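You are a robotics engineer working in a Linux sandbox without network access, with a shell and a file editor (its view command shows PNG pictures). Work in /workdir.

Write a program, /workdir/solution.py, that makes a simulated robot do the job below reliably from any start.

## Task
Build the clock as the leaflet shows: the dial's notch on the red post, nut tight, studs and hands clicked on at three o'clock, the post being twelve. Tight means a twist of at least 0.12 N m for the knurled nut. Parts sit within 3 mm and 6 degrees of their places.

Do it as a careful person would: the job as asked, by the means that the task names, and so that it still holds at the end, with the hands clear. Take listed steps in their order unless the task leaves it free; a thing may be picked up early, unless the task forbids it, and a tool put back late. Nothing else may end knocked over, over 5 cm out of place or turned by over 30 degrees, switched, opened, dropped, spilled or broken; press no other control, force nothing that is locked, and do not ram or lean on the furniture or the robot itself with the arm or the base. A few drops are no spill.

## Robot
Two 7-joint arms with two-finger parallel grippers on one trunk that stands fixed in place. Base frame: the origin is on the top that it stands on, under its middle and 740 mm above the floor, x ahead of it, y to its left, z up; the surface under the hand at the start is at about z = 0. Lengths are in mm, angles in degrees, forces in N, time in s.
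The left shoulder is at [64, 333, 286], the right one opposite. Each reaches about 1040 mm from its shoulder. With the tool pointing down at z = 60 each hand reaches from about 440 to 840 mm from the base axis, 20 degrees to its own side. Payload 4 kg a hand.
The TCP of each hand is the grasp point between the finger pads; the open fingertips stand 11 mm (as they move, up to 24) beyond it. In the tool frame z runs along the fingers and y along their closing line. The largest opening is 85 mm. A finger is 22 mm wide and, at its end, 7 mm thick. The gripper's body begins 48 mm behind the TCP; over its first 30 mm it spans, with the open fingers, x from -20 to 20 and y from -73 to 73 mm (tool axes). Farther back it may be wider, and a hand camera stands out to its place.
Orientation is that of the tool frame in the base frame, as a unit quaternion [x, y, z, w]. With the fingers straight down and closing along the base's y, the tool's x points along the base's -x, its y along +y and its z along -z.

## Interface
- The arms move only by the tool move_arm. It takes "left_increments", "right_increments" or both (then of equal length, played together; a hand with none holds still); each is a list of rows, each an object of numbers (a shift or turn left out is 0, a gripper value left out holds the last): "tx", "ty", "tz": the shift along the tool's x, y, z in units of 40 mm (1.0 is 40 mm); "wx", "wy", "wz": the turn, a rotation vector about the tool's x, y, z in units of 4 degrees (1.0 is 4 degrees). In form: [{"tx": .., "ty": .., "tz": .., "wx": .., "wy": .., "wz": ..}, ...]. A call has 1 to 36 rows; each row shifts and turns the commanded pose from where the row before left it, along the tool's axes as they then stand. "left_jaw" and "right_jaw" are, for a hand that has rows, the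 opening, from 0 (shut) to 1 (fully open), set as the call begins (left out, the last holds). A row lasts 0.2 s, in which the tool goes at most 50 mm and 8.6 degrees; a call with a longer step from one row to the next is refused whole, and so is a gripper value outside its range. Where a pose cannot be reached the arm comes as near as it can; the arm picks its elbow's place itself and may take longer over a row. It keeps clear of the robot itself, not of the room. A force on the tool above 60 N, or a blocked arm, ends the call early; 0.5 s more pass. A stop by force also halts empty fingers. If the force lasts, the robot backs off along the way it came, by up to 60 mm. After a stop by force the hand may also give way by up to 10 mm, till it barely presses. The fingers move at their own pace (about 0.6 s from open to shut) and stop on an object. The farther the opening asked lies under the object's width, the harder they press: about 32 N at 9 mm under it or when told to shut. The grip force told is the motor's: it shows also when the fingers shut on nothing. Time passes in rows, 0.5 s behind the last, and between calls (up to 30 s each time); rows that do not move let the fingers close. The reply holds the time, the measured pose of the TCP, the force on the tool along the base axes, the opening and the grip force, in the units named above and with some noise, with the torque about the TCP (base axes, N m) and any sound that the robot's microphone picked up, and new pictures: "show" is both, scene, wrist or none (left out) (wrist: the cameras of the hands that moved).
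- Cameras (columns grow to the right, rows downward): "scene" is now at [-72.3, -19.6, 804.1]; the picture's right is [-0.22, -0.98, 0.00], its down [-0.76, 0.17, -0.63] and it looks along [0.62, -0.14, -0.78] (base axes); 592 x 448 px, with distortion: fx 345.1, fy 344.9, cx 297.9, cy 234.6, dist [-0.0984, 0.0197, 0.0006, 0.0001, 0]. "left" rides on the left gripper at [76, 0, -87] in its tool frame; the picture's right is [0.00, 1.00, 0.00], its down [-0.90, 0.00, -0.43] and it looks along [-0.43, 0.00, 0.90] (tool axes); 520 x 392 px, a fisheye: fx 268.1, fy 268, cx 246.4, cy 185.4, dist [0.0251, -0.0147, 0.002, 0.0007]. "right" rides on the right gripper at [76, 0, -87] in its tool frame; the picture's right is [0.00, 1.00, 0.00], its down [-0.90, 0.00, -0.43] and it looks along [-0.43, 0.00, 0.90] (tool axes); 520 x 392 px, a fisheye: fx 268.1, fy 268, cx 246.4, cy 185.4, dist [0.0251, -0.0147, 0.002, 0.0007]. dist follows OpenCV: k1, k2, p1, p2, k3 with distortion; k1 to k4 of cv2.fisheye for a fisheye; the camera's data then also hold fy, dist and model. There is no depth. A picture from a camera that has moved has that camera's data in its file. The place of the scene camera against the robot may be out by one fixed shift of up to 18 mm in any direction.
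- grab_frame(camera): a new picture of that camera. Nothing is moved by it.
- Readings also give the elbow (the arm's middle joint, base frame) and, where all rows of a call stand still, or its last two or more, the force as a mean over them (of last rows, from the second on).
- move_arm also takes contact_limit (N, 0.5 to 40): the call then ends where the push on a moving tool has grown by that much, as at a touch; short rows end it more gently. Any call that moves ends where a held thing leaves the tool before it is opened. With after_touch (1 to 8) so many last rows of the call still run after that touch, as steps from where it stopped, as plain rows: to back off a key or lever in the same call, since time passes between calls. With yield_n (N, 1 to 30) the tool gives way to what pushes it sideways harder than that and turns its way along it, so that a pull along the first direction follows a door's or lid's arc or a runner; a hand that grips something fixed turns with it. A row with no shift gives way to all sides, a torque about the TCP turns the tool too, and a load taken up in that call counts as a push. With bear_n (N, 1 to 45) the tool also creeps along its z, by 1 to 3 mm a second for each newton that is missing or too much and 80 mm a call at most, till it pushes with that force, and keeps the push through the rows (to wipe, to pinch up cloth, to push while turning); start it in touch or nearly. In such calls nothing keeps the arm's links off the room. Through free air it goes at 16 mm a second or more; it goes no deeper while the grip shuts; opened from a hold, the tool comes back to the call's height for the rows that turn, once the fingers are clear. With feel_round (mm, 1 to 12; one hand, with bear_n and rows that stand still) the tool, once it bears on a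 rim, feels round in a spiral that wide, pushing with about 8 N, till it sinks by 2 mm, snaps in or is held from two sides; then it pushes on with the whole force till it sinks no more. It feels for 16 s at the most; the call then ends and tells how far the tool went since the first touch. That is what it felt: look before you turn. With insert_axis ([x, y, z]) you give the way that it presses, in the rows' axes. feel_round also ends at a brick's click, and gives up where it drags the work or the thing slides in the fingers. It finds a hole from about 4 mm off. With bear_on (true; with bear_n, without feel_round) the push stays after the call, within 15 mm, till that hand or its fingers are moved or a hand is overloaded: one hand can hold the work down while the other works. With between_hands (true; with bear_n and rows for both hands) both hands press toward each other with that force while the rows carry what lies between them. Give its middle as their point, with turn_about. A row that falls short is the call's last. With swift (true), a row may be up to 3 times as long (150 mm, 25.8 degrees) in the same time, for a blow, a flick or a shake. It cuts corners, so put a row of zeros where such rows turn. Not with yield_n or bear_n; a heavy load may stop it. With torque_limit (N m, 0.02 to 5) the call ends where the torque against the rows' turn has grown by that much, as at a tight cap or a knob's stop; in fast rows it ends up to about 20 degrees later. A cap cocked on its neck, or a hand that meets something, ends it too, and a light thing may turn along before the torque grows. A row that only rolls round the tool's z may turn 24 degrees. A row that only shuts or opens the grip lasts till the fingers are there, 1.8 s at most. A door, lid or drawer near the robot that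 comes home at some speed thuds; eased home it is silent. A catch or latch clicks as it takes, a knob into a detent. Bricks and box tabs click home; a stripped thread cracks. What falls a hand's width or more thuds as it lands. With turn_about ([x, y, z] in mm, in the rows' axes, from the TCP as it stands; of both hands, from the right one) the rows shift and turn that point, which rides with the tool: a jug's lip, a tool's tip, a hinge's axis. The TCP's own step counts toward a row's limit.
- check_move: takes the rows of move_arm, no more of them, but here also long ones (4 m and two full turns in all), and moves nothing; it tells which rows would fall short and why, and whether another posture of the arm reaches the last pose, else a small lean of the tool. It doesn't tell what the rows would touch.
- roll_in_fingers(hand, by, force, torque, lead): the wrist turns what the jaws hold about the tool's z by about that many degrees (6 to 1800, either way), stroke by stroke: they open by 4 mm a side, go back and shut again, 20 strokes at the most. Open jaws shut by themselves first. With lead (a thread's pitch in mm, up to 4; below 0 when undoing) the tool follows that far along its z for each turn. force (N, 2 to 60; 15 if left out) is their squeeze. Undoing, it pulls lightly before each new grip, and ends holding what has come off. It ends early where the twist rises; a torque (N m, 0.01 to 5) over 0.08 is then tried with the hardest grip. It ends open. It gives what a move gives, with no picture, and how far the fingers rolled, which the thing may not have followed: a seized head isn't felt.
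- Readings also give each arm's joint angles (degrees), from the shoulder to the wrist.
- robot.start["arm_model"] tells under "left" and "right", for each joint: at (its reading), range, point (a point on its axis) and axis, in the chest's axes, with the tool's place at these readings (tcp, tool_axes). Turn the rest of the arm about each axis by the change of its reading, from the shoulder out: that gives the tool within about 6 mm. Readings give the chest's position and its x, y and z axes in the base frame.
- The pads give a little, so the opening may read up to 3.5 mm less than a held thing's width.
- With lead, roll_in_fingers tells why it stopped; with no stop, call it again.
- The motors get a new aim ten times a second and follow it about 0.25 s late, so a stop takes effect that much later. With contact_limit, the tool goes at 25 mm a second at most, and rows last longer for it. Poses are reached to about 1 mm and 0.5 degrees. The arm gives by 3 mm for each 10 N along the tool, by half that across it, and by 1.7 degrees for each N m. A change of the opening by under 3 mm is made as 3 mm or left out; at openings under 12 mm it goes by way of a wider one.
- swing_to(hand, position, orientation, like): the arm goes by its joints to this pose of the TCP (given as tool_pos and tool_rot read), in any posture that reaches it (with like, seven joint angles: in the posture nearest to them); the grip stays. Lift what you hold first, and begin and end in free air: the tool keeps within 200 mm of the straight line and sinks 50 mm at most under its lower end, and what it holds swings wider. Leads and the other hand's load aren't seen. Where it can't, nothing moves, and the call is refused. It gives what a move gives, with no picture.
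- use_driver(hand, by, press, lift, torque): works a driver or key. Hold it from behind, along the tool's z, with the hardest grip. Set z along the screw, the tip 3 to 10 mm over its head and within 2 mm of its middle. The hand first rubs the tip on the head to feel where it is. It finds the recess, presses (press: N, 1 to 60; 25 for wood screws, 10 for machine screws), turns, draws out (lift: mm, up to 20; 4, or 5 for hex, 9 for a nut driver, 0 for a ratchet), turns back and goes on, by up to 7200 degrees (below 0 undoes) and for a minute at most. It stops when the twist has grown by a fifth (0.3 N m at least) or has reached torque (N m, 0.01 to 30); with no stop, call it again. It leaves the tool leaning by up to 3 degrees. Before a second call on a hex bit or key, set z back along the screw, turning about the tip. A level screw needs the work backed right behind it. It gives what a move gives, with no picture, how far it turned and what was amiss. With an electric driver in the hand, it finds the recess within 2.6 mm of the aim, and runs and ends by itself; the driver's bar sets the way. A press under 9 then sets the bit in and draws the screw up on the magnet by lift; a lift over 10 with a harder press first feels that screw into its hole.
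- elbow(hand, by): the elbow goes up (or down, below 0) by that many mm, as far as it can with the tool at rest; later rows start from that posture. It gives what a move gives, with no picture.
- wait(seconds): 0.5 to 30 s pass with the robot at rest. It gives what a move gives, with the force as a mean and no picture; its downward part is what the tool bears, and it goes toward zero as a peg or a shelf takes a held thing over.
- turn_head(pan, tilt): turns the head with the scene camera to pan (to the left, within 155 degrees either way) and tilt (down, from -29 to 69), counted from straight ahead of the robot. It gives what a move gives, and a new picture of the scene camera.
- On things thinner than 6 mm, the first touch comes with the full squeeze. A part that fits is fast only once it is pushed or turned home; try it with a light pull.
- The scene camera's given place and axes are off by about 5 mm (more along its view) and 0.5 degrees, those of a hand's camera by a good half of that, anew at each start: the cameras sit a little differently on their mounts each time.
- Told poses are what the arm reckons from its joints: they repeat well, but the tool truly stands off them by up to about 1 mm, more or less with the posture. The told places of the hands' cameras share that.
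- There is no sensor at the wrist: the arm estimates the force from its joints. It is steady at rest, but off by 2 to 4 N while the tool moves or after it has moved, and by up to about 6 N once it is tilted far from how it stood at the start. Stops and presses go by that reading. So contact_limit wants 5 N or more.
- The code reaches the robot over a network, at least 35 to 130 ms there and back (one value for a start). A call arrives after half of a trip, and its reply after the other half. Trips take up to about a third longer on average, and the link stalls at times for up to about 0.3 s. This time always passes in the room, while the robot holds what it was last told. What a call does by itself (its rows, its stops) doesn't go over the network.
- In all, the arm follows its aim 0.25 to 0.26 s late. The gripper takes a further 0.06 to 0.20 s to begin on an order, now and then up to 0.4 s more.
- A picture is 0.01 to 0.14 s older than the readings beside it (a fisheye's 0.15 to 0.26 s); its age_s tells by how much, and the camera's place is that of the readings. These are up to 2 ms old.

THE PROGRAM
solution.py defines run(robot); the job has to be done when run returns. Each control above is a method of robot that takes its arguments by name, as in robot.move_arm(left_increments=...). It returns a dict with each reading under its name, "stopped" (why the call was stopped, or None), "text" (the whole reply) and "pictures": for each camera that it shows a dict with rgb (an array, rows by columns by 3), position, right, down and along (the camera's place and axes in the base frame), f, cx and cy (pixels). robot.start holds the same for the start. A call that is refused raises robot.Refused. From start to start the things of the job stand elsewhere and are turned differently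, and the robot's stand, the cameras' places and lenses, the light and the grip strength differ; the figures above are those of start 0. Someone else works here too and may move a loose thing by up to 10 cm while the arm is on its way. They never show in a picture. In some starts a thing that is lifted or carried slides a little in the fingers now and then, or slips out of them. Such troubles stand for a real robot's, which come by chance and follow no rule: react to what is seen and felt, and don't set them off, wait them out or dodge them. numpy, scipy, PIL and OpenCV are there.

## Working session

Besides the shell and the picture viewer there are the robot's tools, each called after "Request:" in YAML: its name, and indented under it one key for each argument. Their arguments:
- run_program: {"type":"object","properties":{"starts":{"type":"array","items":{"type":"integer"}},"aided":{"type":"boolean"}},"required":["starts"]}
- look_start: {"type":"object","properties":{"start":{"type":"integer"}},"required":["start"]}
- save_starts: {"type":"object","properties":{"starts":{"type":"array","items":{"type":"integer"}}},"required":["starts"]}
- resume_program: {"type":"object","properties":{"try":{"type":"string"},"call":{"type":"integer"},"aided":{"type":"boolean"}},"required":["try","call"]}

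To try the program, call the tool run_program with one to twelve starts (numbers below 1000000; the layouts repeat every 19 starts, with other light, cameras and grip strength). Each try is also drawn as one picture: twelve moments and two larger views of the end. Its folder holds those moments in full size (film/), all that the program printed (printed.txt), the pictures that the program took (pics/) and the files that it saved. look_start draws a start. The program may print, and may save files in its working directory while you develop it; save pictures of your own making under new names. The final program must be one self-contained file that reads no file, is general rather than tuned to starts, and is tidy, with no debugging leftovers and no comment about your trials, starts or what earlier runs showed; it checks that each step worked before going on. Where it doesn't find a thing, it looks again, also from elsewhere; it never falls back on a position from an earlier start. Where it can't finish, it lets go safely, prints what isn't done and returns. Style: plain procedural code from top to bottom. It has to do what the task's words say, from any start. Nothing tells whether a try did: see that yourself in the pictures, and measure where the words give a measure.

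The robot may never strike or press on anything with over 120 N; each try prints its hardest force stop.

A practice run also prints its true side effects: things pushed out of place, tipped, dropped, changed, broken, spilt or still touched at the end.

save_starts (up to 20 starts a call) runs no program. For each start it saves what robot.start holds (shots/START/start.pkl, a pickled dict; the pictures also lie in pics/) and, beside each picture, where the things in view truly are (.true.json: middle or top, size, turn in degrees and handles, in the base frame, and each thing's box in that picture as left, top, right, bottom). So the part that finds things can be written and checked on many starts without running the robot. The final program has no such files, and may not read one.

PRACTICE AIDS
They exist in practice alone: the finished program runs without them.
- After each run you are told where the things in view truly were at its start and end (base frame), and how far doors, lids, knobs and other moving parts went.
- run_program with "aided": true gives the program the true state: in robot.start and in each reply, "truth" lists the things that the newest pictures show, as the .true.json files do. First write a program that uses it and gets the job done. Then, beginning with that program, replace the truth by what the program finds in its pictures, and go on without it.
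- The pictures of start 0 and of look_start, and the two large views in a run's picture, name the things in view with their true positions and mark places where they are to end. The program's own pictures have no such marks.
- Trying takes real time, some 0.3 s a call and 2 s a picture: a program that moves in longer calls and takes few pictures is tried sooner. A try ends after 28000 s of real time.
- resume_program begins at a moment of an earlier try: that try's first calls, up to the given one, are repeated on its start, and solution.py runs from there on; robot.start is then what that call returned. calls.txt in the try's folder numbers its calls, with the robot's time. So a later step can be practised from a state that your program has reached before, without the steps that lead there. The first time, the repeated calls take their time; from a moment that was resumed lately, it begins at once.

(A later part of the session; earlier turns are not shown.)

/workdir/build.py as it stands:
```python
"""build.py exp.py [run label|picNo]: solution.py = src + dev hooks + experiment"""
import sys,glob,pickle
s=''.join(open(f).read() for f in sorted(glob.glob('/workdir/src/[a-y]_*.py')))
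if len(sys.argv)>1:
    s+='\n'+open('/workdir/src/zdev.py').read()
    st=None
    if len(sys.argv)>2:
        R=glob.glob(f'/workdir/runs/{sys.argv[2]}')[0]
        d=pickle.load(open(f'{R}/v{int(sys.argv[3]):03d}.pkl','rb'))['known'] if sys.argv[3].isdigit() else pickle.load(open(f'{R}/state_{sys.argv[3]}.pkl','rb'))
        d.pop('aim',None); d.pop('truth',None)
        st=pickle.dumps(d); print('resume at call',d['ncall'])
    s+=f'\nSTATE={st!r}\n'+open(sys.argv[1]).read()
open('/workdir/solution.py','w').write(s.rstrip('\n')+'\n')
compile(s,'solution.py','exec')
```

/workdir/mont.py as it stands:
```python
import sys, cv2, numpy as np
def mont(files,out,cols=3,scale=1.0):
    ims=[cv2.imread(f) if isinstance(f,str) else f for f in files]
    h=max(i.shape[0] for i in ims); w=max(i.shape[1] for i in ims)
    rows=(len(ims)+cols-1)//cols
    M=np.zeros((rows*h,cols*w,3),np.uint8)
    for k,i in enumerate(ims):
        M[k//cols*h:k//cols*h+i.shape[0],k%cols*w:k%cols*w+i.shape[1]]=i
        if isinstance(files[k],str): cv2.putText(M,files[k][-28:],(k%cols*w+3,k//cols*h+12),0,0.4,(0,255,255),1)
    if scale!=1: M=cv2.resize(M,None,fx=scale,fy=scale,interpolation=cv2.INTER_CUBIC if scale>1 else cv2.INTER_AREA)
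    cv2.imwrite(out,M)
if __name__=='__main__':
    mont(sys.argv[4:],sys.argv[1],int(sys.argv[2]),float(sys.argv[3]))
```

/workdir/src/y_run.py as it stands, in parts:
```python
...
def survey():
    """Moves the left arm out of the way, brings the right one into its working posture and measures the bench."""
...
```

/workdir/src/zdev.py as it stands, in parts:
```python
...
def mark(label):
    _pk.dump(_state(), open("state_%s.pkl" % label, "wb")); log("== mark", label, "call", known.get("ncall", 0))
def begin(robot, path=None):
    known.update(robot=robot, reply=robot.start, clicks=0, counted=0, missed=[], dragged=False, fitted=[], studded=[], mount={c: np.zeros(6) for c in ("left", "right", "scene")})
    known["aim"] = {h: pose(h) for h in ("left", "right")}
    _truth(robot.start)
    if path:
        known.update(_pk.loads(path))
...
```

Request:
run_program:
  starts: [206,207,208,209,210,211,213,214,215,216,217,231]

```text
start 206: the program ran to its end; ended at 872 s after 495 calls; force stops 0; side effects: none; picture: runs/075_start206/film.png
truly, at the start (base frame, mm): clock jig middle [645.0, -472.0, 38.0], turned 135.0 degrees; clock movement middle [629.0, -284.0, 30.0], turned -125.0 degrees; rubber washer middle [557.0, -214.0, 17.0], turned 135.0 degrees; poured dial middle [808.0, -627.0, 39.0], turned 100.0 degrees; brass washer middle [522.0, -178.0, 17.0], turned 135.0 degrees; knurled nut middle [568.0, -381.0, 10.0], turned -86.0 degrees; hour stud middle [479.0, -307.0, 13.0], turned 129.0 degrees; hour stud middle [438.0, -272.0, 13.0], turned -115.0 degrees; hour stud middle [477.0, -240.0, 19.0], turned -45.0 degrees; hour stud middle [361.0, -201.0, 7.0], turned 47.0 degrees; hour hand middle [477.0, -351.0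, 21.0], turned 135.0 degrees; minute hand middle [432.0, -383.0, 21.0], turned 45.0 degrees; leaflet middle [441.0, -664.0, 133.0], turned 127.0 degrees; clock work board middle [665.0, -452.0, 18.0], turned 135.0 degrees
truly, at the end (base frame, mm): clock jig middle [645.0, -473.0, 38.0], turned 135.0 degrees; clock movement middle [649.0, -469.0, 60.0], turned 45.0 degrees; rubber washer middle [649.0, -468.0, 54.0], turned 175.0 degrees; poured dial middle [649.0, -469.0, 58.0], turned 135.0 degrees; brass washer middle [648.0, -468.0, 62.0], turned 8.0 degrees; knurled nut middle [649.0, -469.0, 66.0], turned -79.0 degrees; hour stud middle [697.0, -420.0, 62.0], turned -50.0 degrees; hour stud middle [600.0, -518.0, 62.0], turned -110.0 degrees; hour stud middle [698.0, -518.0, 62.0], turned 51.0 degrees; hour stud middle [600.0, -420.0, 62.0], turned -52.0 degrees; hour hand middle [638.0, -458.0, 74.0], turned 136.0 degrees; minute hand middle [632.0, -486.0, 81.0], turned 135.0 degrees; clock work board middle [665.0, -452.0, 18.0], turned 135.0 degrees; leaflet middle [441.0, -664.0, 133.0], turned 127.0 degrees
The clock is built.

start 207: the program ran to its end; ended at 739 s after 397 calls; force stops 0; side effects: none; picture: runs/075_start207/film.png
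truly, at the start (base frame, mm): clock jig middle [604.0, -391.0, 38.0], turned 132.0 degrees; clock movement middle [619.0, -204.0, 30.0], turned -47.0 degrees; rubber washer middle [536.0, -111.0, 17.0], turned 135.0 degrees; poured dial middle [790.0, -523.0, 39.0], turned 100.0 degrees; brass washer middle [501.0, -76.0, 17.0], turned 135.0 degrees; knurled nut middle [526.0, -260.0, 10.0], turned -131.0 degrees; hour stud middle [461.0, -181.0, 13.0], turned 131.0 degrees; hour stud middle [406.0, -152.0, 13.0], turned -146.0 degrees; hour stud middle [462.0, -106.0, 13.0], turned -55.0 degrees; hour stud middle [419.0, -50.0, 13.0], turned 21.0 degrees; hour hand middle [458.0, -249.0, 21.0], turned 135.0 degrees; minute hand middle [412.0, -281.0, 21.0], turned 45.0 degrees; leaflet middle [407.0, -577.0, 133.0], turned 141.0 degrees; clock work board middle [646.0, -349.0, 18.0], turned 135.0 degrees
truly, at the end (base frame, mm): clock jig middle [604.0, -391.0, 38.0], turned 132.0 degrees; clock movement middle [608.0, -386.0, 60.0], turned 132.0 degrees; rubber washer middle [608.0, -387.0, 54.0], turned 159.0 degrees; poured dial middle [608.0, -387.0, 58.0], turned 131.0 degrees; brass washer middle [608.0, -387.0, 62.0], turned -9.0 degrees; knurled nut middle [608.0, -386.0, 66.0], turned -180.0 degrees; hour stud middle [654.0, -439.0, 62.0], turned -149.0 degrees; hour stud middle [556.0, -433.0, 62.0], turned -153.0 degrees; hour stud middle [660.0, -342.0, 62.0], turned 117.0 degrees; hour stud middle [563.0, -335.0, 62.0], turned -87.0 degrees; hour hand middle [599.0, -375.0, 74.0], turned 131.0 degrees; minute hand middle [590.0, -402.0, 81.0], turned 129.0 degrees; clock work board middle [646.0, -349.0, 18.0], turned 135.0 degrees; leaflet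 middle [407.0, -577.0, 133.0], turned 141.0 degrees
The clock is built.

start 208: the program ran to its end; ended at 745 s after 423 calls; force stops 0; side effects: none; picture: runs/075_start208/film.png
truly, at the start (base frame, mm): clock jig middle [723.0, -323.0, 38.0], turned -51.0 degrees; clock movement middle [395.0, -189.0, 30.0], turned 134.0 degrees; rubber washer middle [557.0, -143.0, 17.0], turned 135.0 degrees; poured dial middle [808.0, -556.0, 39.0], turned 100.0 degrees; brass washer middle [522.0, -108.0, 17.0], turned 135.0 degrees; knurled nut middle [561.0, -230.0, 10.0], turned -77.0 degrees; hour stud middle [520.0, -165.0, 13.0], turned 176.0 degrees; hour stud middle [537.0, -107.0, 13.0], turned -51.0 degrees; hour stud middle [504.0, -142.0, 13.0], turned 63.0 degrees; hour stud middle [400.0, -92.0, 7.0], turned 133.0 degrees; hour hand middle [477.0, -280.0, 21.0], turned 135.0 degrees; minute hand middle [432.0, -312.0, 21.0], turned 45.0 degrees; leaflet middle [493.0, -642.0, 133.0], turned 127.0 degrees; clock work board middle [665.0, -382.0, 18.0], turned 135.0 degrees
truly, at the end (base frame, mm): clock jig middle [723.0, -323.0, 38.0], turned -51.0 degrees; clock movement middle [718.0, -328.0, 60.0], turned 129.0 degrees; rubber washer middle [718.0, -328.0, 54.0], turned 13.0 degrees; poured dial middle [717.0, -329.0, 58.0], turned -50.0 degrees; brass washer middle [718.0, -328.0, 62.0], turned -13.0 degrees; knurled nut middle [718.0, -328.0, 66.0], turned -113.0 degrees; hour stud middle [771.0, -284.0, 62.0], turned 175.0 degrees; hour stud middle [673.0, -275.0, 62.0], turned -152.0 degrees; hour stud middle [664.0, -372.0, 62.0], turned 52.0 degrees; hour stud middle [761.0, -382.0, 62.0], turned 25.0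 degrees; hour hand middle [727.0, -339.0, 74.0], turned -50.0 degrees; minute hand middle [736.0, -313.0, 81.0], turned -51.0 degrees; clock work board middle [665.0, -382.0, 18.0], turned 135.0 degrees; leaflet middle [493.0, -642.0, 133.0], turned 127.0 degrees
The clock is built.

start 209: the program ran to its end; ended at 852 s after 461 calls; force stops 0; side effects: none; picture: runs/075_start209/film.png
truly, at the start (base frame, mm): clock jig middle [583.0, -328.0, 38.0], turned 134.0 degrees; clock movement middle [527.0, -117.0, 30.0], turned -41.0 degrees; rubber washer middle [498.0, -69.0, 17.0], turned 134.0 degrees; poured dial middle [744.0, -485.0, 39.0], turned 99.0 degrees; brass washer middle [464.0, -33.0, 17.0], turned 134.0 degrees; knurled nut middle [523.0, -193.0, 10.0], turned 104.0 degrees; hour stud middle [431.0, -137.0, 13.0], turned -152.0 degrees; hour stud middle [543.0, -53.0, 13.0], turned 35.0 degrees; hour stud middle [491.0, -30.0, 13.0], turned 170.0 degrees; hour stud middle [474.0, 3.0, 13.0], turned 62.0 degrees; hour hand middle [417.0, -204.0, 21.0], turned 134.0 degrees; minute hand middle [371.0, -236.0, 21.0], turned 44.0 degrees; leaflet middle [471.0, -609.0, 133.0], turned 138.0 degrees; clock work board middle [603.0, -309.0, 18.0], turned 134.0 degrees
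truly, at the end (base frame, mm): clock jig middle [583.0, -328.0, 38.0], turned 134.0 degrees; clock movement middle [587.0, -324.0, 60.0], turned 134.0 degrees; rubber washer middle [586.0, -325.0, 54.0], turned 20.0 degrees; poured dial middle [587.0, -325.0, 58.0], turned 134.0 degrees; brass washer middle [586.0, -324.0, 62.0], turned 5.0 degrees; knurled nut middle [587.0, -324.0, 66.0], turned 48.0 degrees; hour stud middle [539.0, -276.0, 62.0], turned 123.0 degrees; hour stud middle [636.0, -277.0, 62.0], turned -146.0 degrees; hour stud middle [538.0, -373.0, 62.0], turned 166.0 degrees; hour stud middle [635.0, -374.0, 62.0], turned 147.0 degrees; hour hand middle [577.0, -314.0, 74.0], turned 134.0 degrees; minute hand middle [417.0, -258.0, 11.0], turned 12.0 degrees; clock work board middle [603.0, -309.0, 18.0], turned 134.0 degrees
Stopped: the minute hand is nowhere in sight. Not done: minute hand.

start 210: the program ran to its end; ended at 870 s after 484 calls; force stops 0; side effects: none; picture: runs/075_start210/film.png
truly, at the start (base frame, mm): clock jig middle [618.0, -343.0, 38.0], turned 137.0 degrees; clock movement middle [368.0, -83.0, 30.0], turned -152.0 degrees; rubber washer middle [522.0, -108.0, 17.0], turned 135.0 degrees; poured dial middle [773.0, -521.0, 39.0], turned 100.0 degrees; brass washer middle [486.0, -72.0, 17.0], turned 135.0 degrees; knurled nut middle [551.0, -241.0, 10.0], turned -134.0 degrees; hour stud middle [552.0, -92.0, 13.0], turned -133.0 degrees; hour stud middle [498.0, -137.0, 13.0], turned -16.0 degrees; hour stud middle [404.0, -145.0, 13.0], turned 29.0 degrees; hour stud middle [392.0, -8.0, 7.0], turned -125.0 degrees; hour hand middle [442.0, -244.0, 21.0], turned 135.0 degrees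; minute hand middle [396.0, -277.0, 21.0], turned 45.0 degrees; leaflet middle [446.0, -555.0, 133.0], turned 135.0 degrees; clock work board middle [629.0, -346.0, 18.0], turned 135.0 degrees
truly, at the end (base frame, mm): clock jig middle [617.0, -343.0, 38.0], turned 137.0 degrees; clock movement middle [620.0, -338.0, 60.0], turned 47.0 degrees; rubber washer middle [620.0, -338.0, 54.0], turned 14.0 degrees; poured dial middle [620.0, -338.0, 58.0], turned 138.0 degrees; brass washer middle [620.0, -338.0, 62.0], turned -9.0 degrees; knurled nut middle [620.0, -338.0, 66.0], turned -121.0 degrees; hour stud middle [671.0, -385.0, 62.0], turned -48.0 degrees; hour stud middle [574.0, -389.0, 62.0], turned -113.0 degrees; hour stud middle [667.0, -287.0, 62.0], turned -153.0 degrees; hour stud middle [569.0, -292.0, 62.0], turned -72.0 degrees; hour hand middle [609.0, -329.0, 74.0], turned 138.0 degrees; minute hand middle [604.0, -356.0, 81.0], turned 137.0 degrees; clock work board middle [630.0, -346.0, 18.0], turned 135.0 degrees; leaflet middle [446.0, -555.0, 133.0], turned 135.0 degrees
The clock is built.

start 211: the program ran to its end; ended at 883 s after 499 calls; force stops 0; side effects: none; picture: runs/075_start211/film.png
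truly, at the start (base frame, mm): clock jig middle [591.0, -339.0, 38.0], turned 134.0 degrees; clock movement middle [660.0, -218.0, 30.0], turned 134.0 degrees; rubber washer middle [506.0, -80.0, 17.0], turned 134.0 degrees; poured dial middle [752.0, -496.0, 39.0], turned 99.0 degrees; brass washer middle [471.0, -44.0, 17.0], turned 134.0 degrees; knurled nut middle [501.0, -217.0, 10.0], turned -46.0 degrees; hour stud middle [540.0, -121.0, 13.0], turned 57.0 degrees; hour stud middle [446.0, -63.0, 13.0], turned -2.0 degrees; hour stud middle [476.0, -16.0, 13.0], turned 156.0 degrees; hour stud middle [364.0, -87.0, 13.0], turned -26.0 degrees; hour hand middle [425.0, -215.0, 21.0], turned 134.0 degrees; minute hand middle [379.0, -247.0, 21.0], turned 44.0 degrees; leaflet middle [473.0, -615.0, 133.0], turned 141.0 degrees; clock work board middle [611.0, -319.0, 18.0], turned 134.0 degrees
truly, at the end (base frame, mm): clock jig middle [591.0, -339.0, 38.0], turned 134.0 degrees; clock movement middle [595.0, -335.0, 60.0], turned -46.0 degrees; rubber washer middle [595.0, -336.0, 54.0], turned 22.0 degrees; poured dial middle [595.0, -336.0, 58.0], turned 134.0 degrees; brass washer middle [595.0, -336.0, 62.0], turned 7.0 degrees; knurled nut middle [595.0, -335.0, 66.0], turned -89.0 degrees; hour stud middle [644.0, -288.0, 62.0], turned -124.0 degrees; hour stud middle [547.0, -287.0, 62.0], turned -98.0 degrees; hour stud middle [545.0, -384.0, 62.0], turned 54.0 degrees; hour stud middle [643.0, -386.0, 62.0], turned -97.0 degrees; hour hand middle [585.0, -325.0, 74.0], turned 133.0 degrees; minute hand middle [578.0, -353.0, 81.0], turned 136.0 degrees; clock work board middle [611.0, -320.0, 18.0], turned 134.0 degrees
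The clock is built.

start 213: the program ran to its end; ended at 1127 s after 633 calls; force stops 0; side effects: none; picture: runs/075_start213/film.png
truly, at the start (base frame, mm): clock jig middle [645.0, -473.0, 38.0], turned 135.0 degrees; clock movement middle [680.0, -310.0, 30.0], turned 43.0 degrees; rubber washer middle [557.0, -214.0, 17.0], turned 135.0 degrees; poured dial middle [808.0, -627.0, 39.0], turned 100.0 degrees; brass washer middle [521.0, -179.0, 17.0], turned 135.0 degrees; knurled nut middle [602.0, -361.0, 10.0], turned -148.0 degrees; hour stud middle [539.0, -174.0, 13.0], turned 161.0 degrees; hour stud middle [509.0, -224.0, 13.0], turned -88.0 degrees; hour stud middle [474.0, -177.0, 13.0], turned -171.0 degrees; hour hand middle [477.0, -351.0, 21.0], turned 135.0 degrees; minute hand middle [432.0, -383.0, 21.0], turned 45.0 degrees; leaflet middle [424.0, -640.0, 133.0], turned 140.0 degrees
truly, at the end (base frame, mm): clock jig middle [645.0, -472.0, 38.0], turned 135.0 degrees; rubber washer middle [649.0, -468.0, 54.0], turned 159.0 degrees; poured dial middle [649.0, -467.0, 58.0], turned 135.0 degrees; knurled nut middle [649.0, -468.0, 66.0], turned -114.0 degrees; hour stud middle [698.0, -419.0, 62.0], turned 81.0 degrees; hour stud middle [600.0, -419.0, 62.0], turned 129.0 degrees; hour stud middle [600.0, -516.0, 62.0], turned -53.0 degrees; hour stud middle [698.0, -516.0, 62.0], turned -34.0 degrees; hour hand middle [638.0, -457.0, 74.0], turned 135.0 degrees; minute hand middle [631.0, -484.0, 81.0], turned 134.0 degrees; clock work board middle [665.0, -453.0, 18.0], turned 135.0 degrees; leaflet middle [424.0, -640.0, 133.0], turned 140.0 degrees
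The clock is built.

start 214: the program ran to its end; ended at 882 s after 491 calls; force stops 0; side effects: none; picture: runs/075_start214/film.png
truly, at the start (base frame, mm): clock jig middle [653.0, -436.0, 38.0], turned -129.0 degrees; clock movement middle [719.0, -251.0, 30.0], turned 122.0 degrees; rubber washer middle [592.0, -178.0, 17.0], turned 135.0 degrees; poured dial middle [843.0, -592.0, 39.0], turned 100.0 degrees; brass washer middle [557.0, -143.0, 17.0], turned 135.0 degrees; knurled nut middle [614.0, -288.0, 10.0], turned -87.0 degrees; hour stud middle [511.0, -259.0, 13.0], turned 140.0 degrees; hour stud middle [622.0, -150.0, 13.0], turned 108.0 degrees; hour stud middle [486.0, -225.0, 13.0], turned -39.0 degrees; hour stud middle [527.0, -118.0, 13.0], turned 17.0 degrees; hour hand middle [513.0, -315.0, 21.0], turned 135.0 degrees; minute hand middle [467.0, -347.0, 21.0], turned 45.0 degrees; leaflet middle [514.0, -680.0, 133.0], turned 138.0 degrees; clock work board middle [700.0, -417.0, 18.0], turned 135.0 degrees
truly, at the end (base frame, mm): clock jig middle [653.0, -436.0, 38.0], turned -129.0 degrees; clock movement middle [648.0, -432.0, 60.0], turned 51.0 degrees; rubber washer middle [648.0, -432.0, 54.0], turned 23.0 degrees; poured dial middle [648.0, -431.0, 58.0], turned -130.0 degrees; brass washer middle [648.0, -431.0, 62.0], turned -15.0 degrees; knurled nut middle [648.0, -432.0, 66.0], turned -127.0 degrees; hour stud middle [701.0, -475.0, 62.0], turned -118.0 degrees; hour stud middle [692.0, -378.0, 62.0], turned -72.0 degrees; hour stud middle [604.0, -484.0, 62.0], turned -28.0 degrees; hour stud middle [595.0, -387.0, 62.0], turned -144.0 degrees; hour hand middle [638.0, -443.0, 74.0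], turned -130.0 degrees; minute hand middle [667.0, -446.0, 81.0], turned -128.0 degrees; clock work board middle [700.0, -417.0, 18.0], turned 135.0 degrees; leaflet middle [514.0, -680.0, 133.0], turned 138.0 degrees
The clock is built.

start 215: the program ran to its end; ended at 808 s after 455 calls; force stops 0; side effects: none; picture: runs/075_start215/film.png
truly, at the start (base frame, mm): clock jig middle [639.0, -385.0, 38.0], turned 135.0 degrees; clock movement middle [621.0, -164.0, 30.0], turned -171.0 degrees; rubber washer middle [549.0, -127.0, 17.0], turned 135.0 degrees; poured dial middle [803.0, -538.0, 39.0], turned 100.0 degrees; brass washer middle [513.0, -92.0, 17.0], turned 135.0 degrees; knurled nut middle [522.0, -245.0, 10.0], turned -86.0 degrees; hour stud middle [535.0, -188.0, 13.0], turned 91.0 degrees; hour stud middle [424.0, -190.0, 13.0], turned -129.0 degrees; hour stud middle [520.0, -153.0, 13.0], turned 124.0 degrees; hour stud middle [398.0, -114.0, 13.0], turned -101.0 degrees; hour hand middle [470.0, -264.0, 21.0], turned 135.0 degrees; minute hand middle [425.0, -297.0, 21.0], turned 45.0 degrees; leaflet middle [399.0, -553.0, 133.0], turned 135.0 degrees; clock work board middle [658.0, -365.0, 18.0], turned 135.0 degrees
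truly, at the end (base frame, mm): clock jig middle [639.0, -385.0, 38.0], turned 136.0 degrees; clock movement middle [643.0, -382.0, 60.0], turned 46.0 degrees; rubber washer middle [643.0, -382.0, 54.0], turned 164.0 degrees; poured dial middle [643.0, -382.0, 58.0], turned 135.0 degrees; knurled nut middle [643.0, -382.0, 66.0], turned -140.0 degrees; hour stud middle [594.0, -334.0, 62.0], turned 7.0 degrees; hour stud middle [692.0, -431.0, 62.0], turned -44.0 degrees; hour stud middle [595.0, -431.0, 62.0], turned 105.0 degrees; hour stud middle [692.0, -333.0, 62.0], turned 75.0 degrees; hour hand middle [633.0, -372.0, 74.0], turned 134.0 degrees; minute hand middle [626.0, -399.0, 81.0], turned 137.0 degrees; clock work board middle [659.0, -365.0, 18.0], turned 135.0 degrees; leaflet middle [399.0, -553.0, 133.0], turned 135.0 degrees
The clock is built.

start 216: the program ran to its end; ended at 151 s after 95 calls; force stops 0; side effects: none; picture: runs/075_start216/film.png
truly, at the start (base frame, mm): clock jig middle [707.0, -455.0, 38.0], turned 134.0 degrees; clock movement middle [423.0, -214.0, 30.0], turned 50.0 degrees; rubber washer middle [623.0, -195.0, 17.0], turned 134.0 degrees; poured dial middle [869.0, -612.0, 39.0], turned 99.0 degrees; brass washer middle [589.0, -159.0, 17.0], turned 134.0 degrees; knurled nut middle [713.0, -301.0, 10.0], turned -158.0 degrees; hour stud middle [593.0, -272.0, 19.0], turned -46.0 degrees; hour stud middle [615.0, -151.0, 13.0], turned 163.0 degrees; hour stud middle [535.0, -247.0, 13.0], turned -64.0 degrees; hour stud middle [540.0, -105.0, 13.0], turned -38.0 degrees; hour hand middle [542.0, -331.0, 21.0], turned 134.0 degrees; minute hand middle [496.0, -362.0, 21.0], turned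 44.0 degrees; leaflet middle [483.0, -651.0, 133.0], turned 140.0 degrees
truly, at the end (base frame, mm): clock jig middle [707.0, -455.0, 38.0], turned 134.0 degrees; clock movement middle [564.0, -347.0, 23.0], turned -108.0 degrees; rubber washer middle [623.0, -195.0, 17.0], turned 134.0 degrees; poured dial middle [869.0, -612.0, 39.0], turned 99.0 degrees; brass washer middle [589.0, -159.0, 17.0], turned 134.0 degrees; knurled nut middle [713.0, -301.0, 10.0], turned -158.0 degrees; hour stud middle [593.0, -272.0, 19.0], turned -46.0 degrees; hour stud middle [615.0, -151.0, 13.0], turned 163.0 degrees; hour stud middle [535.0, -247.0, 13.0], turned -64.0 degrees; hour stud middle [540.0, -105.0, 13.0], turned -38.0 degrees; hour hand middle [545.0, -330.0, 26.0], turned 122.0 degrees; minute hand middle [496.0, -362.0, 21.0], turned 44.0 degrees; clock work board middle [728.0, -435.0, 18.0], turned 134.0 degrees; leaflet middle [483.0, -651.0, 133.0], turned 140.0 degrees
Stopped: the movement doesn't sit in the jig. Not done: movement, rubber washer, dial, brass washer, nut, studs, hour hand, minute hand.

start 217: the program ran to its end; ended at 734 s after 399 calls; force stops 0; side effects: none; picture: runs/075_start217/film.png
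truly, at the start (base frame, mm): clock jig middle [680.0, -437.0, 38.0], turned 135.0 degrees; clock movement middle [393.0, -257.0, 30.0], turned 7.0 degrees; rubber washer middle [592.0, -178.0, 17.0], turned 135.0 degrees; poured dial middle [843.0, -592.0, 39.0], turned 100.0 degrees; brass washer middle [557.0, -143.0, 17.0], turned 135.0 degrees; knurled nut middle [614.0, -317.0, 10.0], turned -79.0 degrees; hour stud middle [530.0, -164.0, 13.0], turned 90.0 degrees; hour stud middle [549.0, -208.0, 13.0], turned 85.0 degrees; hour stud middle [494.0, -115.0, 13.0], turned 152.0 degrees; hour hand middle [513.0, -315.0, 21.0], turned 135.0 degrees; minute hand middle [467.0, -347.0, 21.0], turned 45.0 degrees; leaflet middle [509.0, -630.0, 133.0], turned 136.0 degrees; clock work board middle [700.0, -417.0, 18.0], turned 135.0 degrees
truly, at the end (base frame, mm): clock jig middle [680.0, -437.0, 38.0], turned 135.0 degrees; clock movement middle [685.0, -432.0, 60.0], turned -135.0 degrees; rubber washer middle [684.0, -432.0, 54.0], turned 8.0 degrees; poured dial middle [685.0, -432.0, 58.0], turned 135.0 degrees; brass washer middle [684.0, -432.0, 62.0], turned -5.0 degrees; knurled nut middle [685.0, -432.0, 66.0], turned -176.0 degrees; hour stud middle [636.0, -481.0, 62.0], turned 2.0 degrees; hour stud middle [733.0, -481.0, 62.0], turned 173.0 degrees; hour stud middle [734.0, -384.0, 62.0], turned -90.0 degrees; hour stud middle [636.0, -384.0, 62.0], turned 48.0 degrees; hour hand middle [675.0, -421.0, 74.0], turned 133.0 degrees; minute hand middle [667.0, -448.0, 81.0], turned 133.0 degrees; clock work board middle [700.0, -417.0, 18.0], turned 135.0 degrees; leaflet middle [509.0, -630.0, 133.0], turned 136.0 degrees
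The clock is built.

start 231: the program ran to its end; ended at 839 s after 449 calls; force stops 0; side effects: none; picture: runs/075_start231/film.png
truly, at the start (base frame, mm): clock jig middle [618.0, -222.0, 38.0], turned 135.0 degrees; clock movement middle [397.0, 113.0, 29.0], turned -100.0 degrees; rubber washer middle [532.0, 37.0, 17.0], turned 135.0 degrees; poured dial middle [780.0, -379.0, 39.0], turned 100.0 degrees; brass washer middle [497.0, 73.0, 17.0], turned 135.0 degrees; knurled nut middle [608.0, -59.0, 10.0], turned -119.0 degrees; hour stud middle [512.0, 16.0, 13.0], turned 136.0 degrees; hour stud middle [486.0, 32.0, 13.0], turned 35.0 degrees; hour stud middle [417.0, 11.0, 13.0], turned -50.0 degrees; hour stud middle [494.0, 109.0, 13.0], turned 57.0 degrees; hour hand middle [452.0, -99.0, 21.0], turned 135.0 degrees; minute hand middle [406.0, -131.0, 21.0], turned 44.0 degrees; leaflet middle [489.0, -470.0, 133.0], turned 132.0 degrees; clock work board middle [638.0, -202.0, 18.0], turned 135.0 degrees
truly, at the end (base frame, mm): clock jig middle [618.0, -222.0, 38.0], turned 134.0 degrees; clock movement middle [622.0, -218.0, 60.0], turned 46.0 degrees; rubber washer middle [622.0, -218.0, 54.0], turned 36.0 degrees; poured dial middle [622.0, -218.0, 58.0], turned 135.0 degrees; brass washer middle [622.0, -218.0, 62.0], turned 7.0 degrees; knurled nut middle [622.0, -218.0, 66.0], turned -176.0 degrees; hour stud middle [573.0, -169.0, 62.0], turned 79.0 degrees; hour stud middle [671.0, -169.0, 62.0], turned 14.0 degrees; hour stud middle [671.0, -267.0, 62.0], turned 35.0 degrees; hour stud middle [573.0, -267.0, 62.0], turned 53.0 degrees; hour hand middle [612.0, -208.0, 74.0], turned 132.0 degrees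; minute hand middle [605.0, -235.0, 81.0], turned 133.0 degrees; clock work board middle [638.0, -202.0, 18.0], turned 135.0 degrees
The clock is built.
```

```bash
cd /workdir; P=runs/075_start209/pics; F=$(ls $P/*_right.png | tail -24); echo $F | sed "s#$P/##g"; python mont.py v/m209.png 4 0.8 $(echo $F | cut -d' ' -f1-12);  python mont.py v/m209b.png 4 0.8 $(echo $F | cut -d' ' -f13-24); P=runs/075_start216/pics;  ls $P/*_right.png | sed "s#$P/##g" | tr '\n' ' '
```

```text
457_right.png 460_right.png 462_right.png 464_right.png 466_right.png 468_right.png 470_right.png 472_right.png 474_right.png 476_right.png 478_right.png 480_right.png 483_right.png 485_right.png 487_right.png 489_right.png 491_right.png 493_right.png 495_right.png 497_right.png 499_right.png 501_right.png 503_right.png 505_right.png
000_right.png 008_right.png 010_right.png 013_right.png 015_right.png 018_right.png 020_right.png 022_right.png 025_right.png 027_right.png 029_right.png 039_right.png 043_right.png 045_right.png 047_right.png 050_right.png 052_right.png 055_right.png 057_right.png 059_right.png 062_right.png 064_right.png 066_right.png 069_right.png 071_right.png 073_right.png 076_right.png 078_right.png 080_right.png 083_right.png 085_right.png 087_right.png 090_right.png 092_right.png 094_right.png 097_right.png 099_right.png 101_right.png 104_right.png 106_right.png 108_right.png 111_right.png 
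```

View /workdir/v/m209.png

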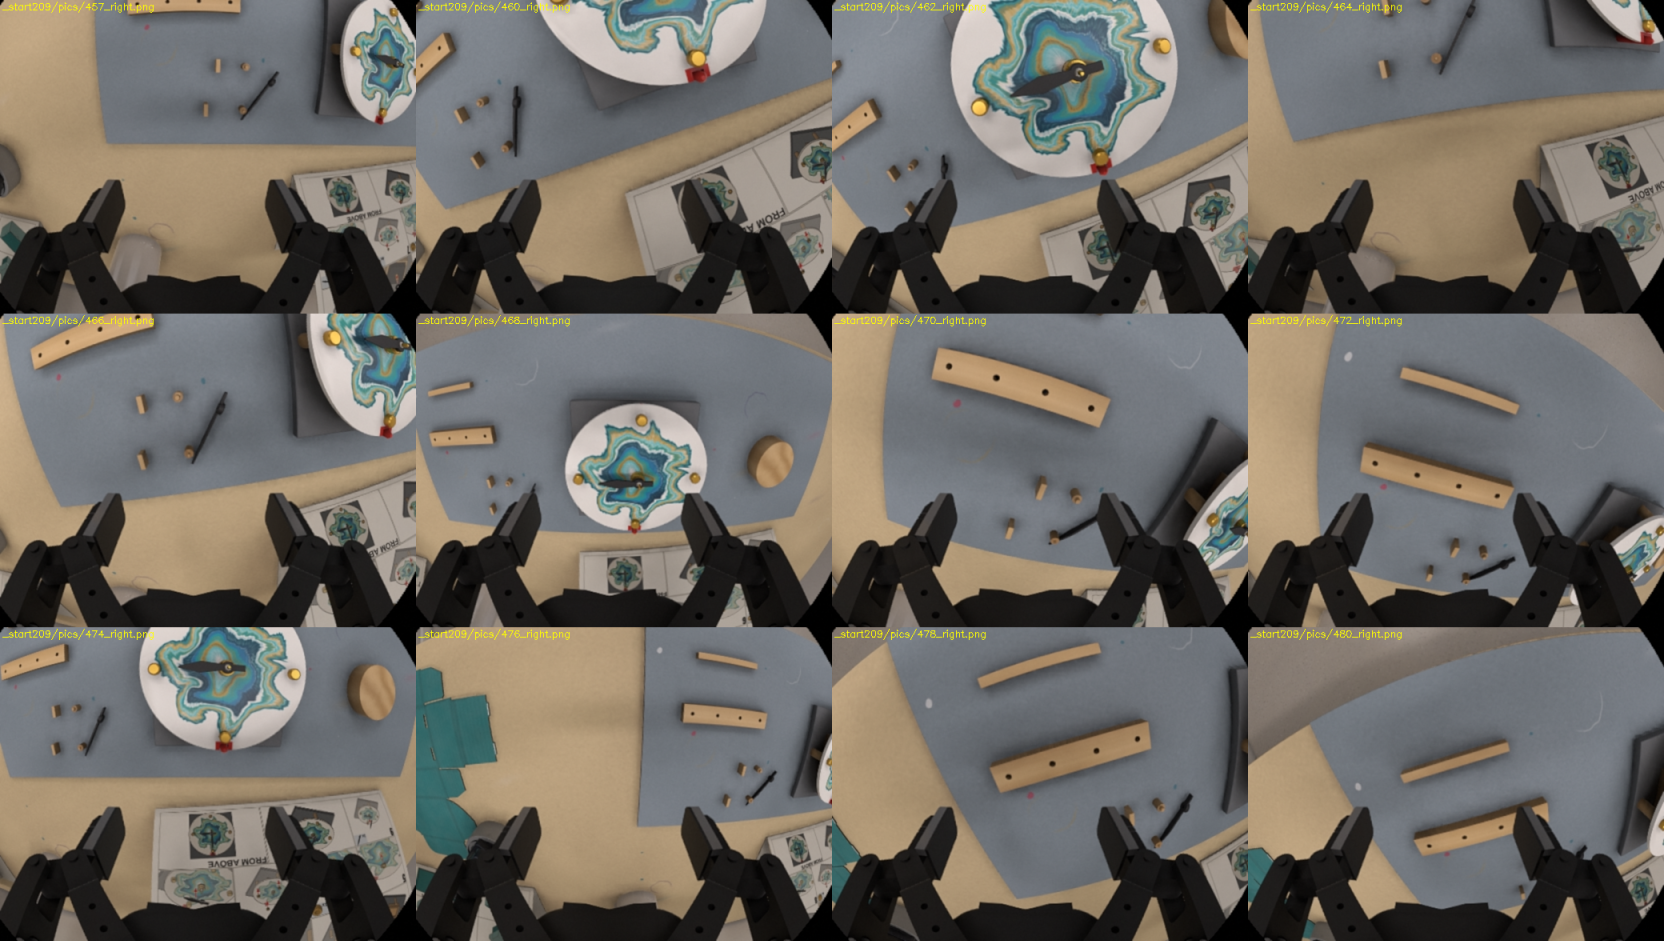

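```bash
cd /workdir && P=runs/075_start209/pics; F=$(ls $P/*_right.png | tail -38 | head -14); echo $F | sed "s#$P/##g"; python - $F <<'E'
import sys,cv2
from mont import mont
fs=sys.argv[1:]
z=cv2.imread('runs/075_start209/pics/466_right.png')[80:210,180:352]
z=cv2.resize(z,(520,392),interpolation=cv2.INTER_CUBIC)
z2=cv2.resize(cv2.imread('runs/075_start209/pics/460_right.png')[90:220,40:212],(520,392),interpolation=cv2.INTER_CUBIC)
mont(fs[4:]+[z,z2],'v/m209.png',4,0.8)
E
```

```text
422_right.png 424_right.png 426_right.png 428_right.png 437_right.png 439_right.png 441_right.png 443_right.png 445_right.png 447_right.png 449_right.png 451_right.png 453_right.png 455_right.png
```

View /workdir/v/m209.png

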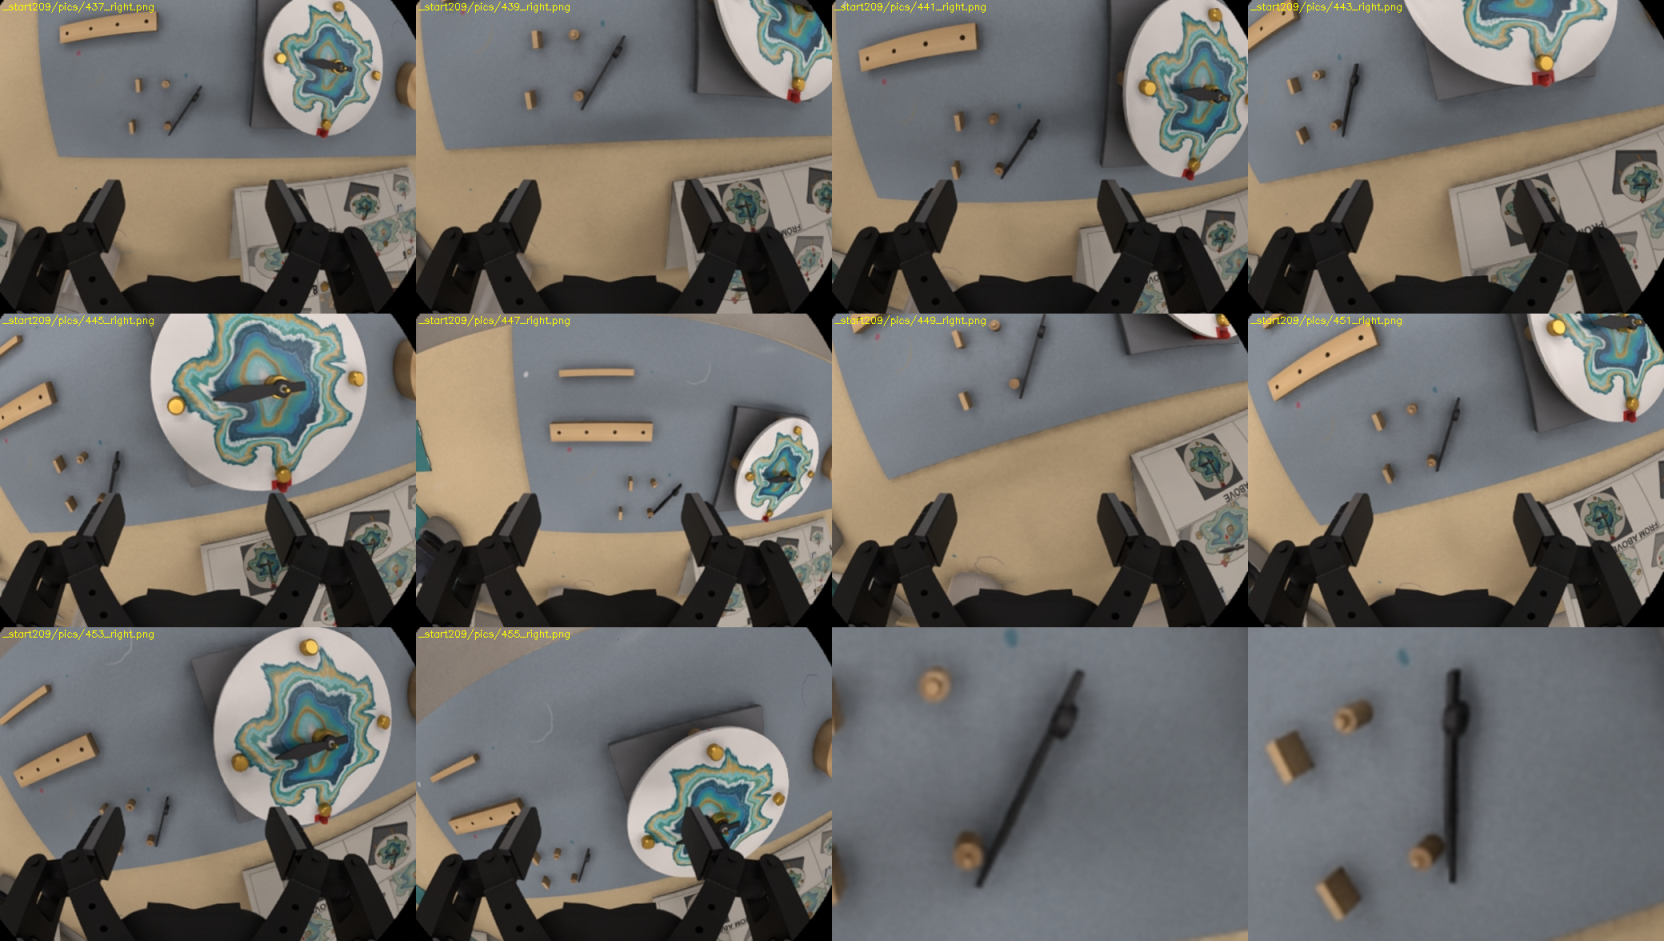

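```bash
cd /workdir && P=runs/075_start216/pics; python mont.py v/m216.png 4 0.8 $P/025_right.png $P/029_right.png $P/039_right.png $P/043_right.png $P/045_right.png $P/047_right.png $P/050_right.png $P/052_right.png $P/055_right.png $P/057_right.png $P/106_right.png $P/108_right.png; sed -n 20,60p runs/075_start216/calls.txt | tr '\n' ';'; cat > sv.py <<'E'
def run(robot):
    begin(robot,STATE)
    survey(); mark('survey')
E
python build.py sv.py
```

```text
20 38.5 s grab_frame;21 39.8 s move_arm;22 39.9 s grab_frame;23 42.3 s move_arm;24 42.4 s grab_frame;25 43.2 s move_arm;26 44.3 s move_arm;27 45.5 s move_arm;28 47.4 s move_arm;29 49.0 s move_arm;30 54.5 s move_arm;31 56.0 s move_arm;32 56.1 s grab_frame;33 57.6 s move_arm;34 62.6 s move_arm;35 62.6 s grab_frame;36 65.3 s move_arm;37 65.3 s grab_frame;38 67.5 s move_arm;39 67.5 s grab_frame;40 69.7 s move_arm;41 69.7 s grab_frame;42 71.1 s move_arm;43 71.2 s grab_frame;44 75.3 s move_arm;45 75.4 s grab_frame;46 78.6 s move_arm;47 78.6 s grab_frame;48 80.0 s move_arm;49 80.0 s grab_frame;50 84.1 s move_arm;51 84.2 s grab_frame;52 87.4 s move_arm;53 87.4 s grab_frame;54 88.8 s move_arm;55 88.9 s grab_frame;56 92.9 s move_arm;57 93.0 s grab_frame;58 96.2 s move_arm;59 96.2 s grab_frame;60 97.6 s move_arm;
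```

View /workdir/v/m216.png

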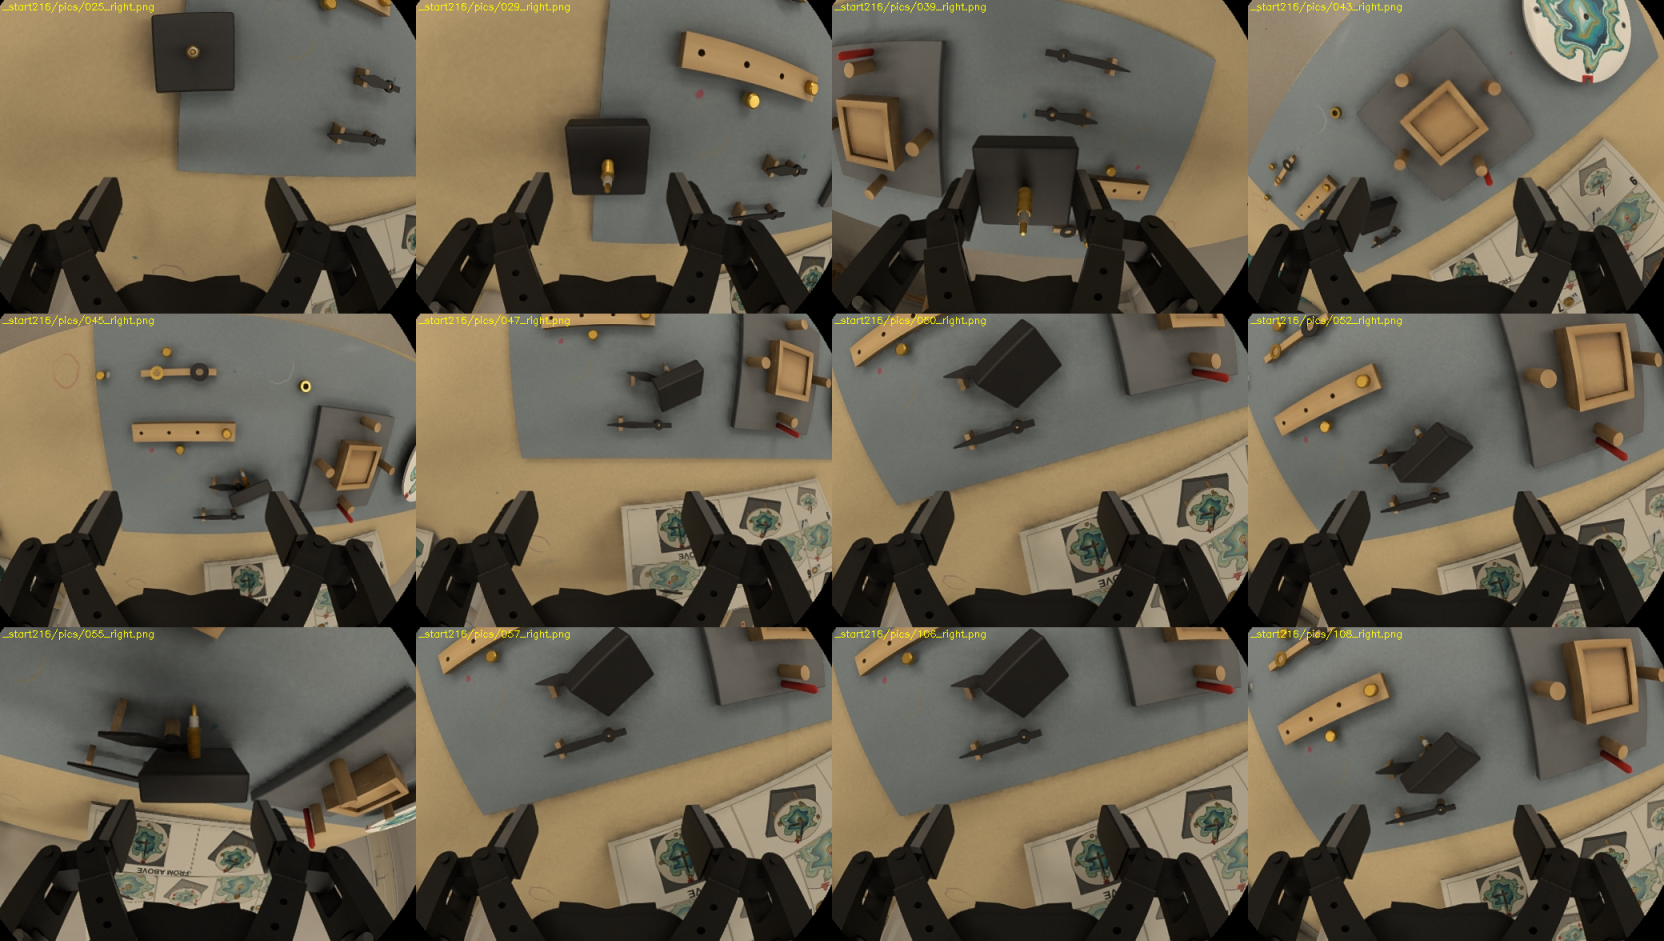

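Request:
run_program:
  starts: [209,216]
  aided: true

```text
start 209: the program ran to its end; ended at 36 s after 16 calls; force stops 0; side effects: none; picture: runs/076_start209/film.png
truly, at the start (base frame, mm): clock jig middle [583.0, -328.0, 38.0], turned 134.0 degrees; clock movement middle [527.0, -117.0, 30.0], turned -41.0 degrees; rubber washer middle [498.0, -69.0, 17.0], turned 134.0 degrees; poured dial middle [744.0, -485.0, 39.0], turned 99.0 degrees; brass washer middle [464.0, -33.0, 17.0], turned 134.0 degrees; knurled nut middle [523.0, -193.0, 10.0], turned 104.0 degrees; hour stud middle [431.0, -137.0, 13.0], turned -152.0 degrees; hour stud middle [543.0, -53.0, 13.0], turned 35.0 degrees; hour stud middle [491.0, -30.0, 13.0], turned 170.0 degrees; hour stud middle [474.0, 3.0, 13.0], turned 62.0 degrees; hour hand middle [417.0, -204.0, 21.0], turned 134.0 degrees; minute hand middle [371.0, -236.0, 21.0], turned 44.0 degrees; leaflet middle [471.0, -609.0, 133.0], turned 138.0 degrees; clock work board middle [603.0, -309.0, 18.0], turned 134.0 degrees
truly, at the end (base frame, mm): clock jig middle [583.0, -328.0, 38.0], turned 134.0 degrees; clock movement middle [527.0, -117.0, 30.0], turned -41.0 degrees; rubber washer middle [498.0, -69.0, 17.0], turned 134.0 degrees; poured dial middle [744.0, -485.0, 39.0], turned 99.0 degrees; brass washer middle [464.0, -33.0, 17.0], turned 134.0 degrees; knurled nut middle [523.0, -193.0, 10.0], turned 104.0 degrees; hour stud middle [431.0, -137.0, 13.0], turned -152.0 degrees; hour stud middle [543.0, -53.0, 13.0], turned 35.0 degrees; hour stud middle [491.0, -30.0, 13.0], turned 170.0 degrees; hour stud middle [474.0, 3.0, 13.0], turned 62.0 degrees; hour hand middle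 [417.0, -204.0, 21.0], turned 134.0 degrees; minute hand middle [371.0, -236.0, 21.0], turned 44.0 degrees; clock work board middle [603.0, -309.0, 18.0], turned 134.0 degrees

start 216: the program ran to its end; ended at 35 s after 16 calls; force stops 0; side effects: none; picture: runs/076_start216/film.png
truly, at the start (base frame, mm): clock jig middle [707.0, -455.0, 38.0], turned 134.0 degrees; clock movement middle [423.0, -214.0, 30.0], turned 50.0 degrees; rubber washer middle [623.0, -195.0, 17.0], turned 134.0 degrees; poured dial middle [869.0, -612.0, 39.0], turned 99.0 degrees; brass washer middle [589.0, -159.0, 17.0], turned 134.0 degrees; knurled nut middle [713.0, -301.0, 10.0], turned -158.0 degrees; hour stud middle [593.0, -272.0, 19.0], turned -46.0 degrees; hour stud middle [615.0, -151.0, 13.0], turned 163.0 degrees; hour stud middle [535.0, -247.0, 13.0], turned -64.0 degrees; hour stud middle [540.0, -105.0, 13.0], turned -38.0 degrees; hour hand middle [542.0, -331.0, 21.0], turned 134.0 degrees; minute hand middle [496.0, -362.0, 21.0], turned 44.0 degrees; leaflet middle [483.0, -651.0, 133.0], turned 140.0 degrees
truly, at the end (base frame, mm): clock jig middle [707.0, -455.0, 38.0], turned 134.0 degrees; clock movement middle [423.0, -214.0, 30.0], turned 50.0 degrees; rubber washer middle [623.0, -195.0, 17.0], turned 134.0 degrees; poured dial middle [869.0, -612.0, 39.0], turned 99.0 degrees; brass washer middle [589.0, -159.0, 17.0], turned 134.0 degrees; knurled nut middle [713.0, -301.0, 10.0], turned -158.0 degrees; hour stud middle [593.0, -272.0, 19.0], turned -46.0 degrees; hour stud middle [615.0, -151.0, 13.0], turned 163.0 degrees; hour stud middle [535.0, -247.0, 13.0], turned -64.0 degrees; hour stud middle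 [540.0, -105.0, 13.0], turned -38.0 degrees; hour hand middle [542.0, -331.0, 21.0], turned 134.0 degrees; minute hand middle [496.0, -362.0, 21.0], turned 44.0 degrees; clock work board middle [728.0, -435.0, 18.0], turned 134.0 degrees; leaflet middle [483.0, -651.0, 133.0], turned 140.0 degrees
```

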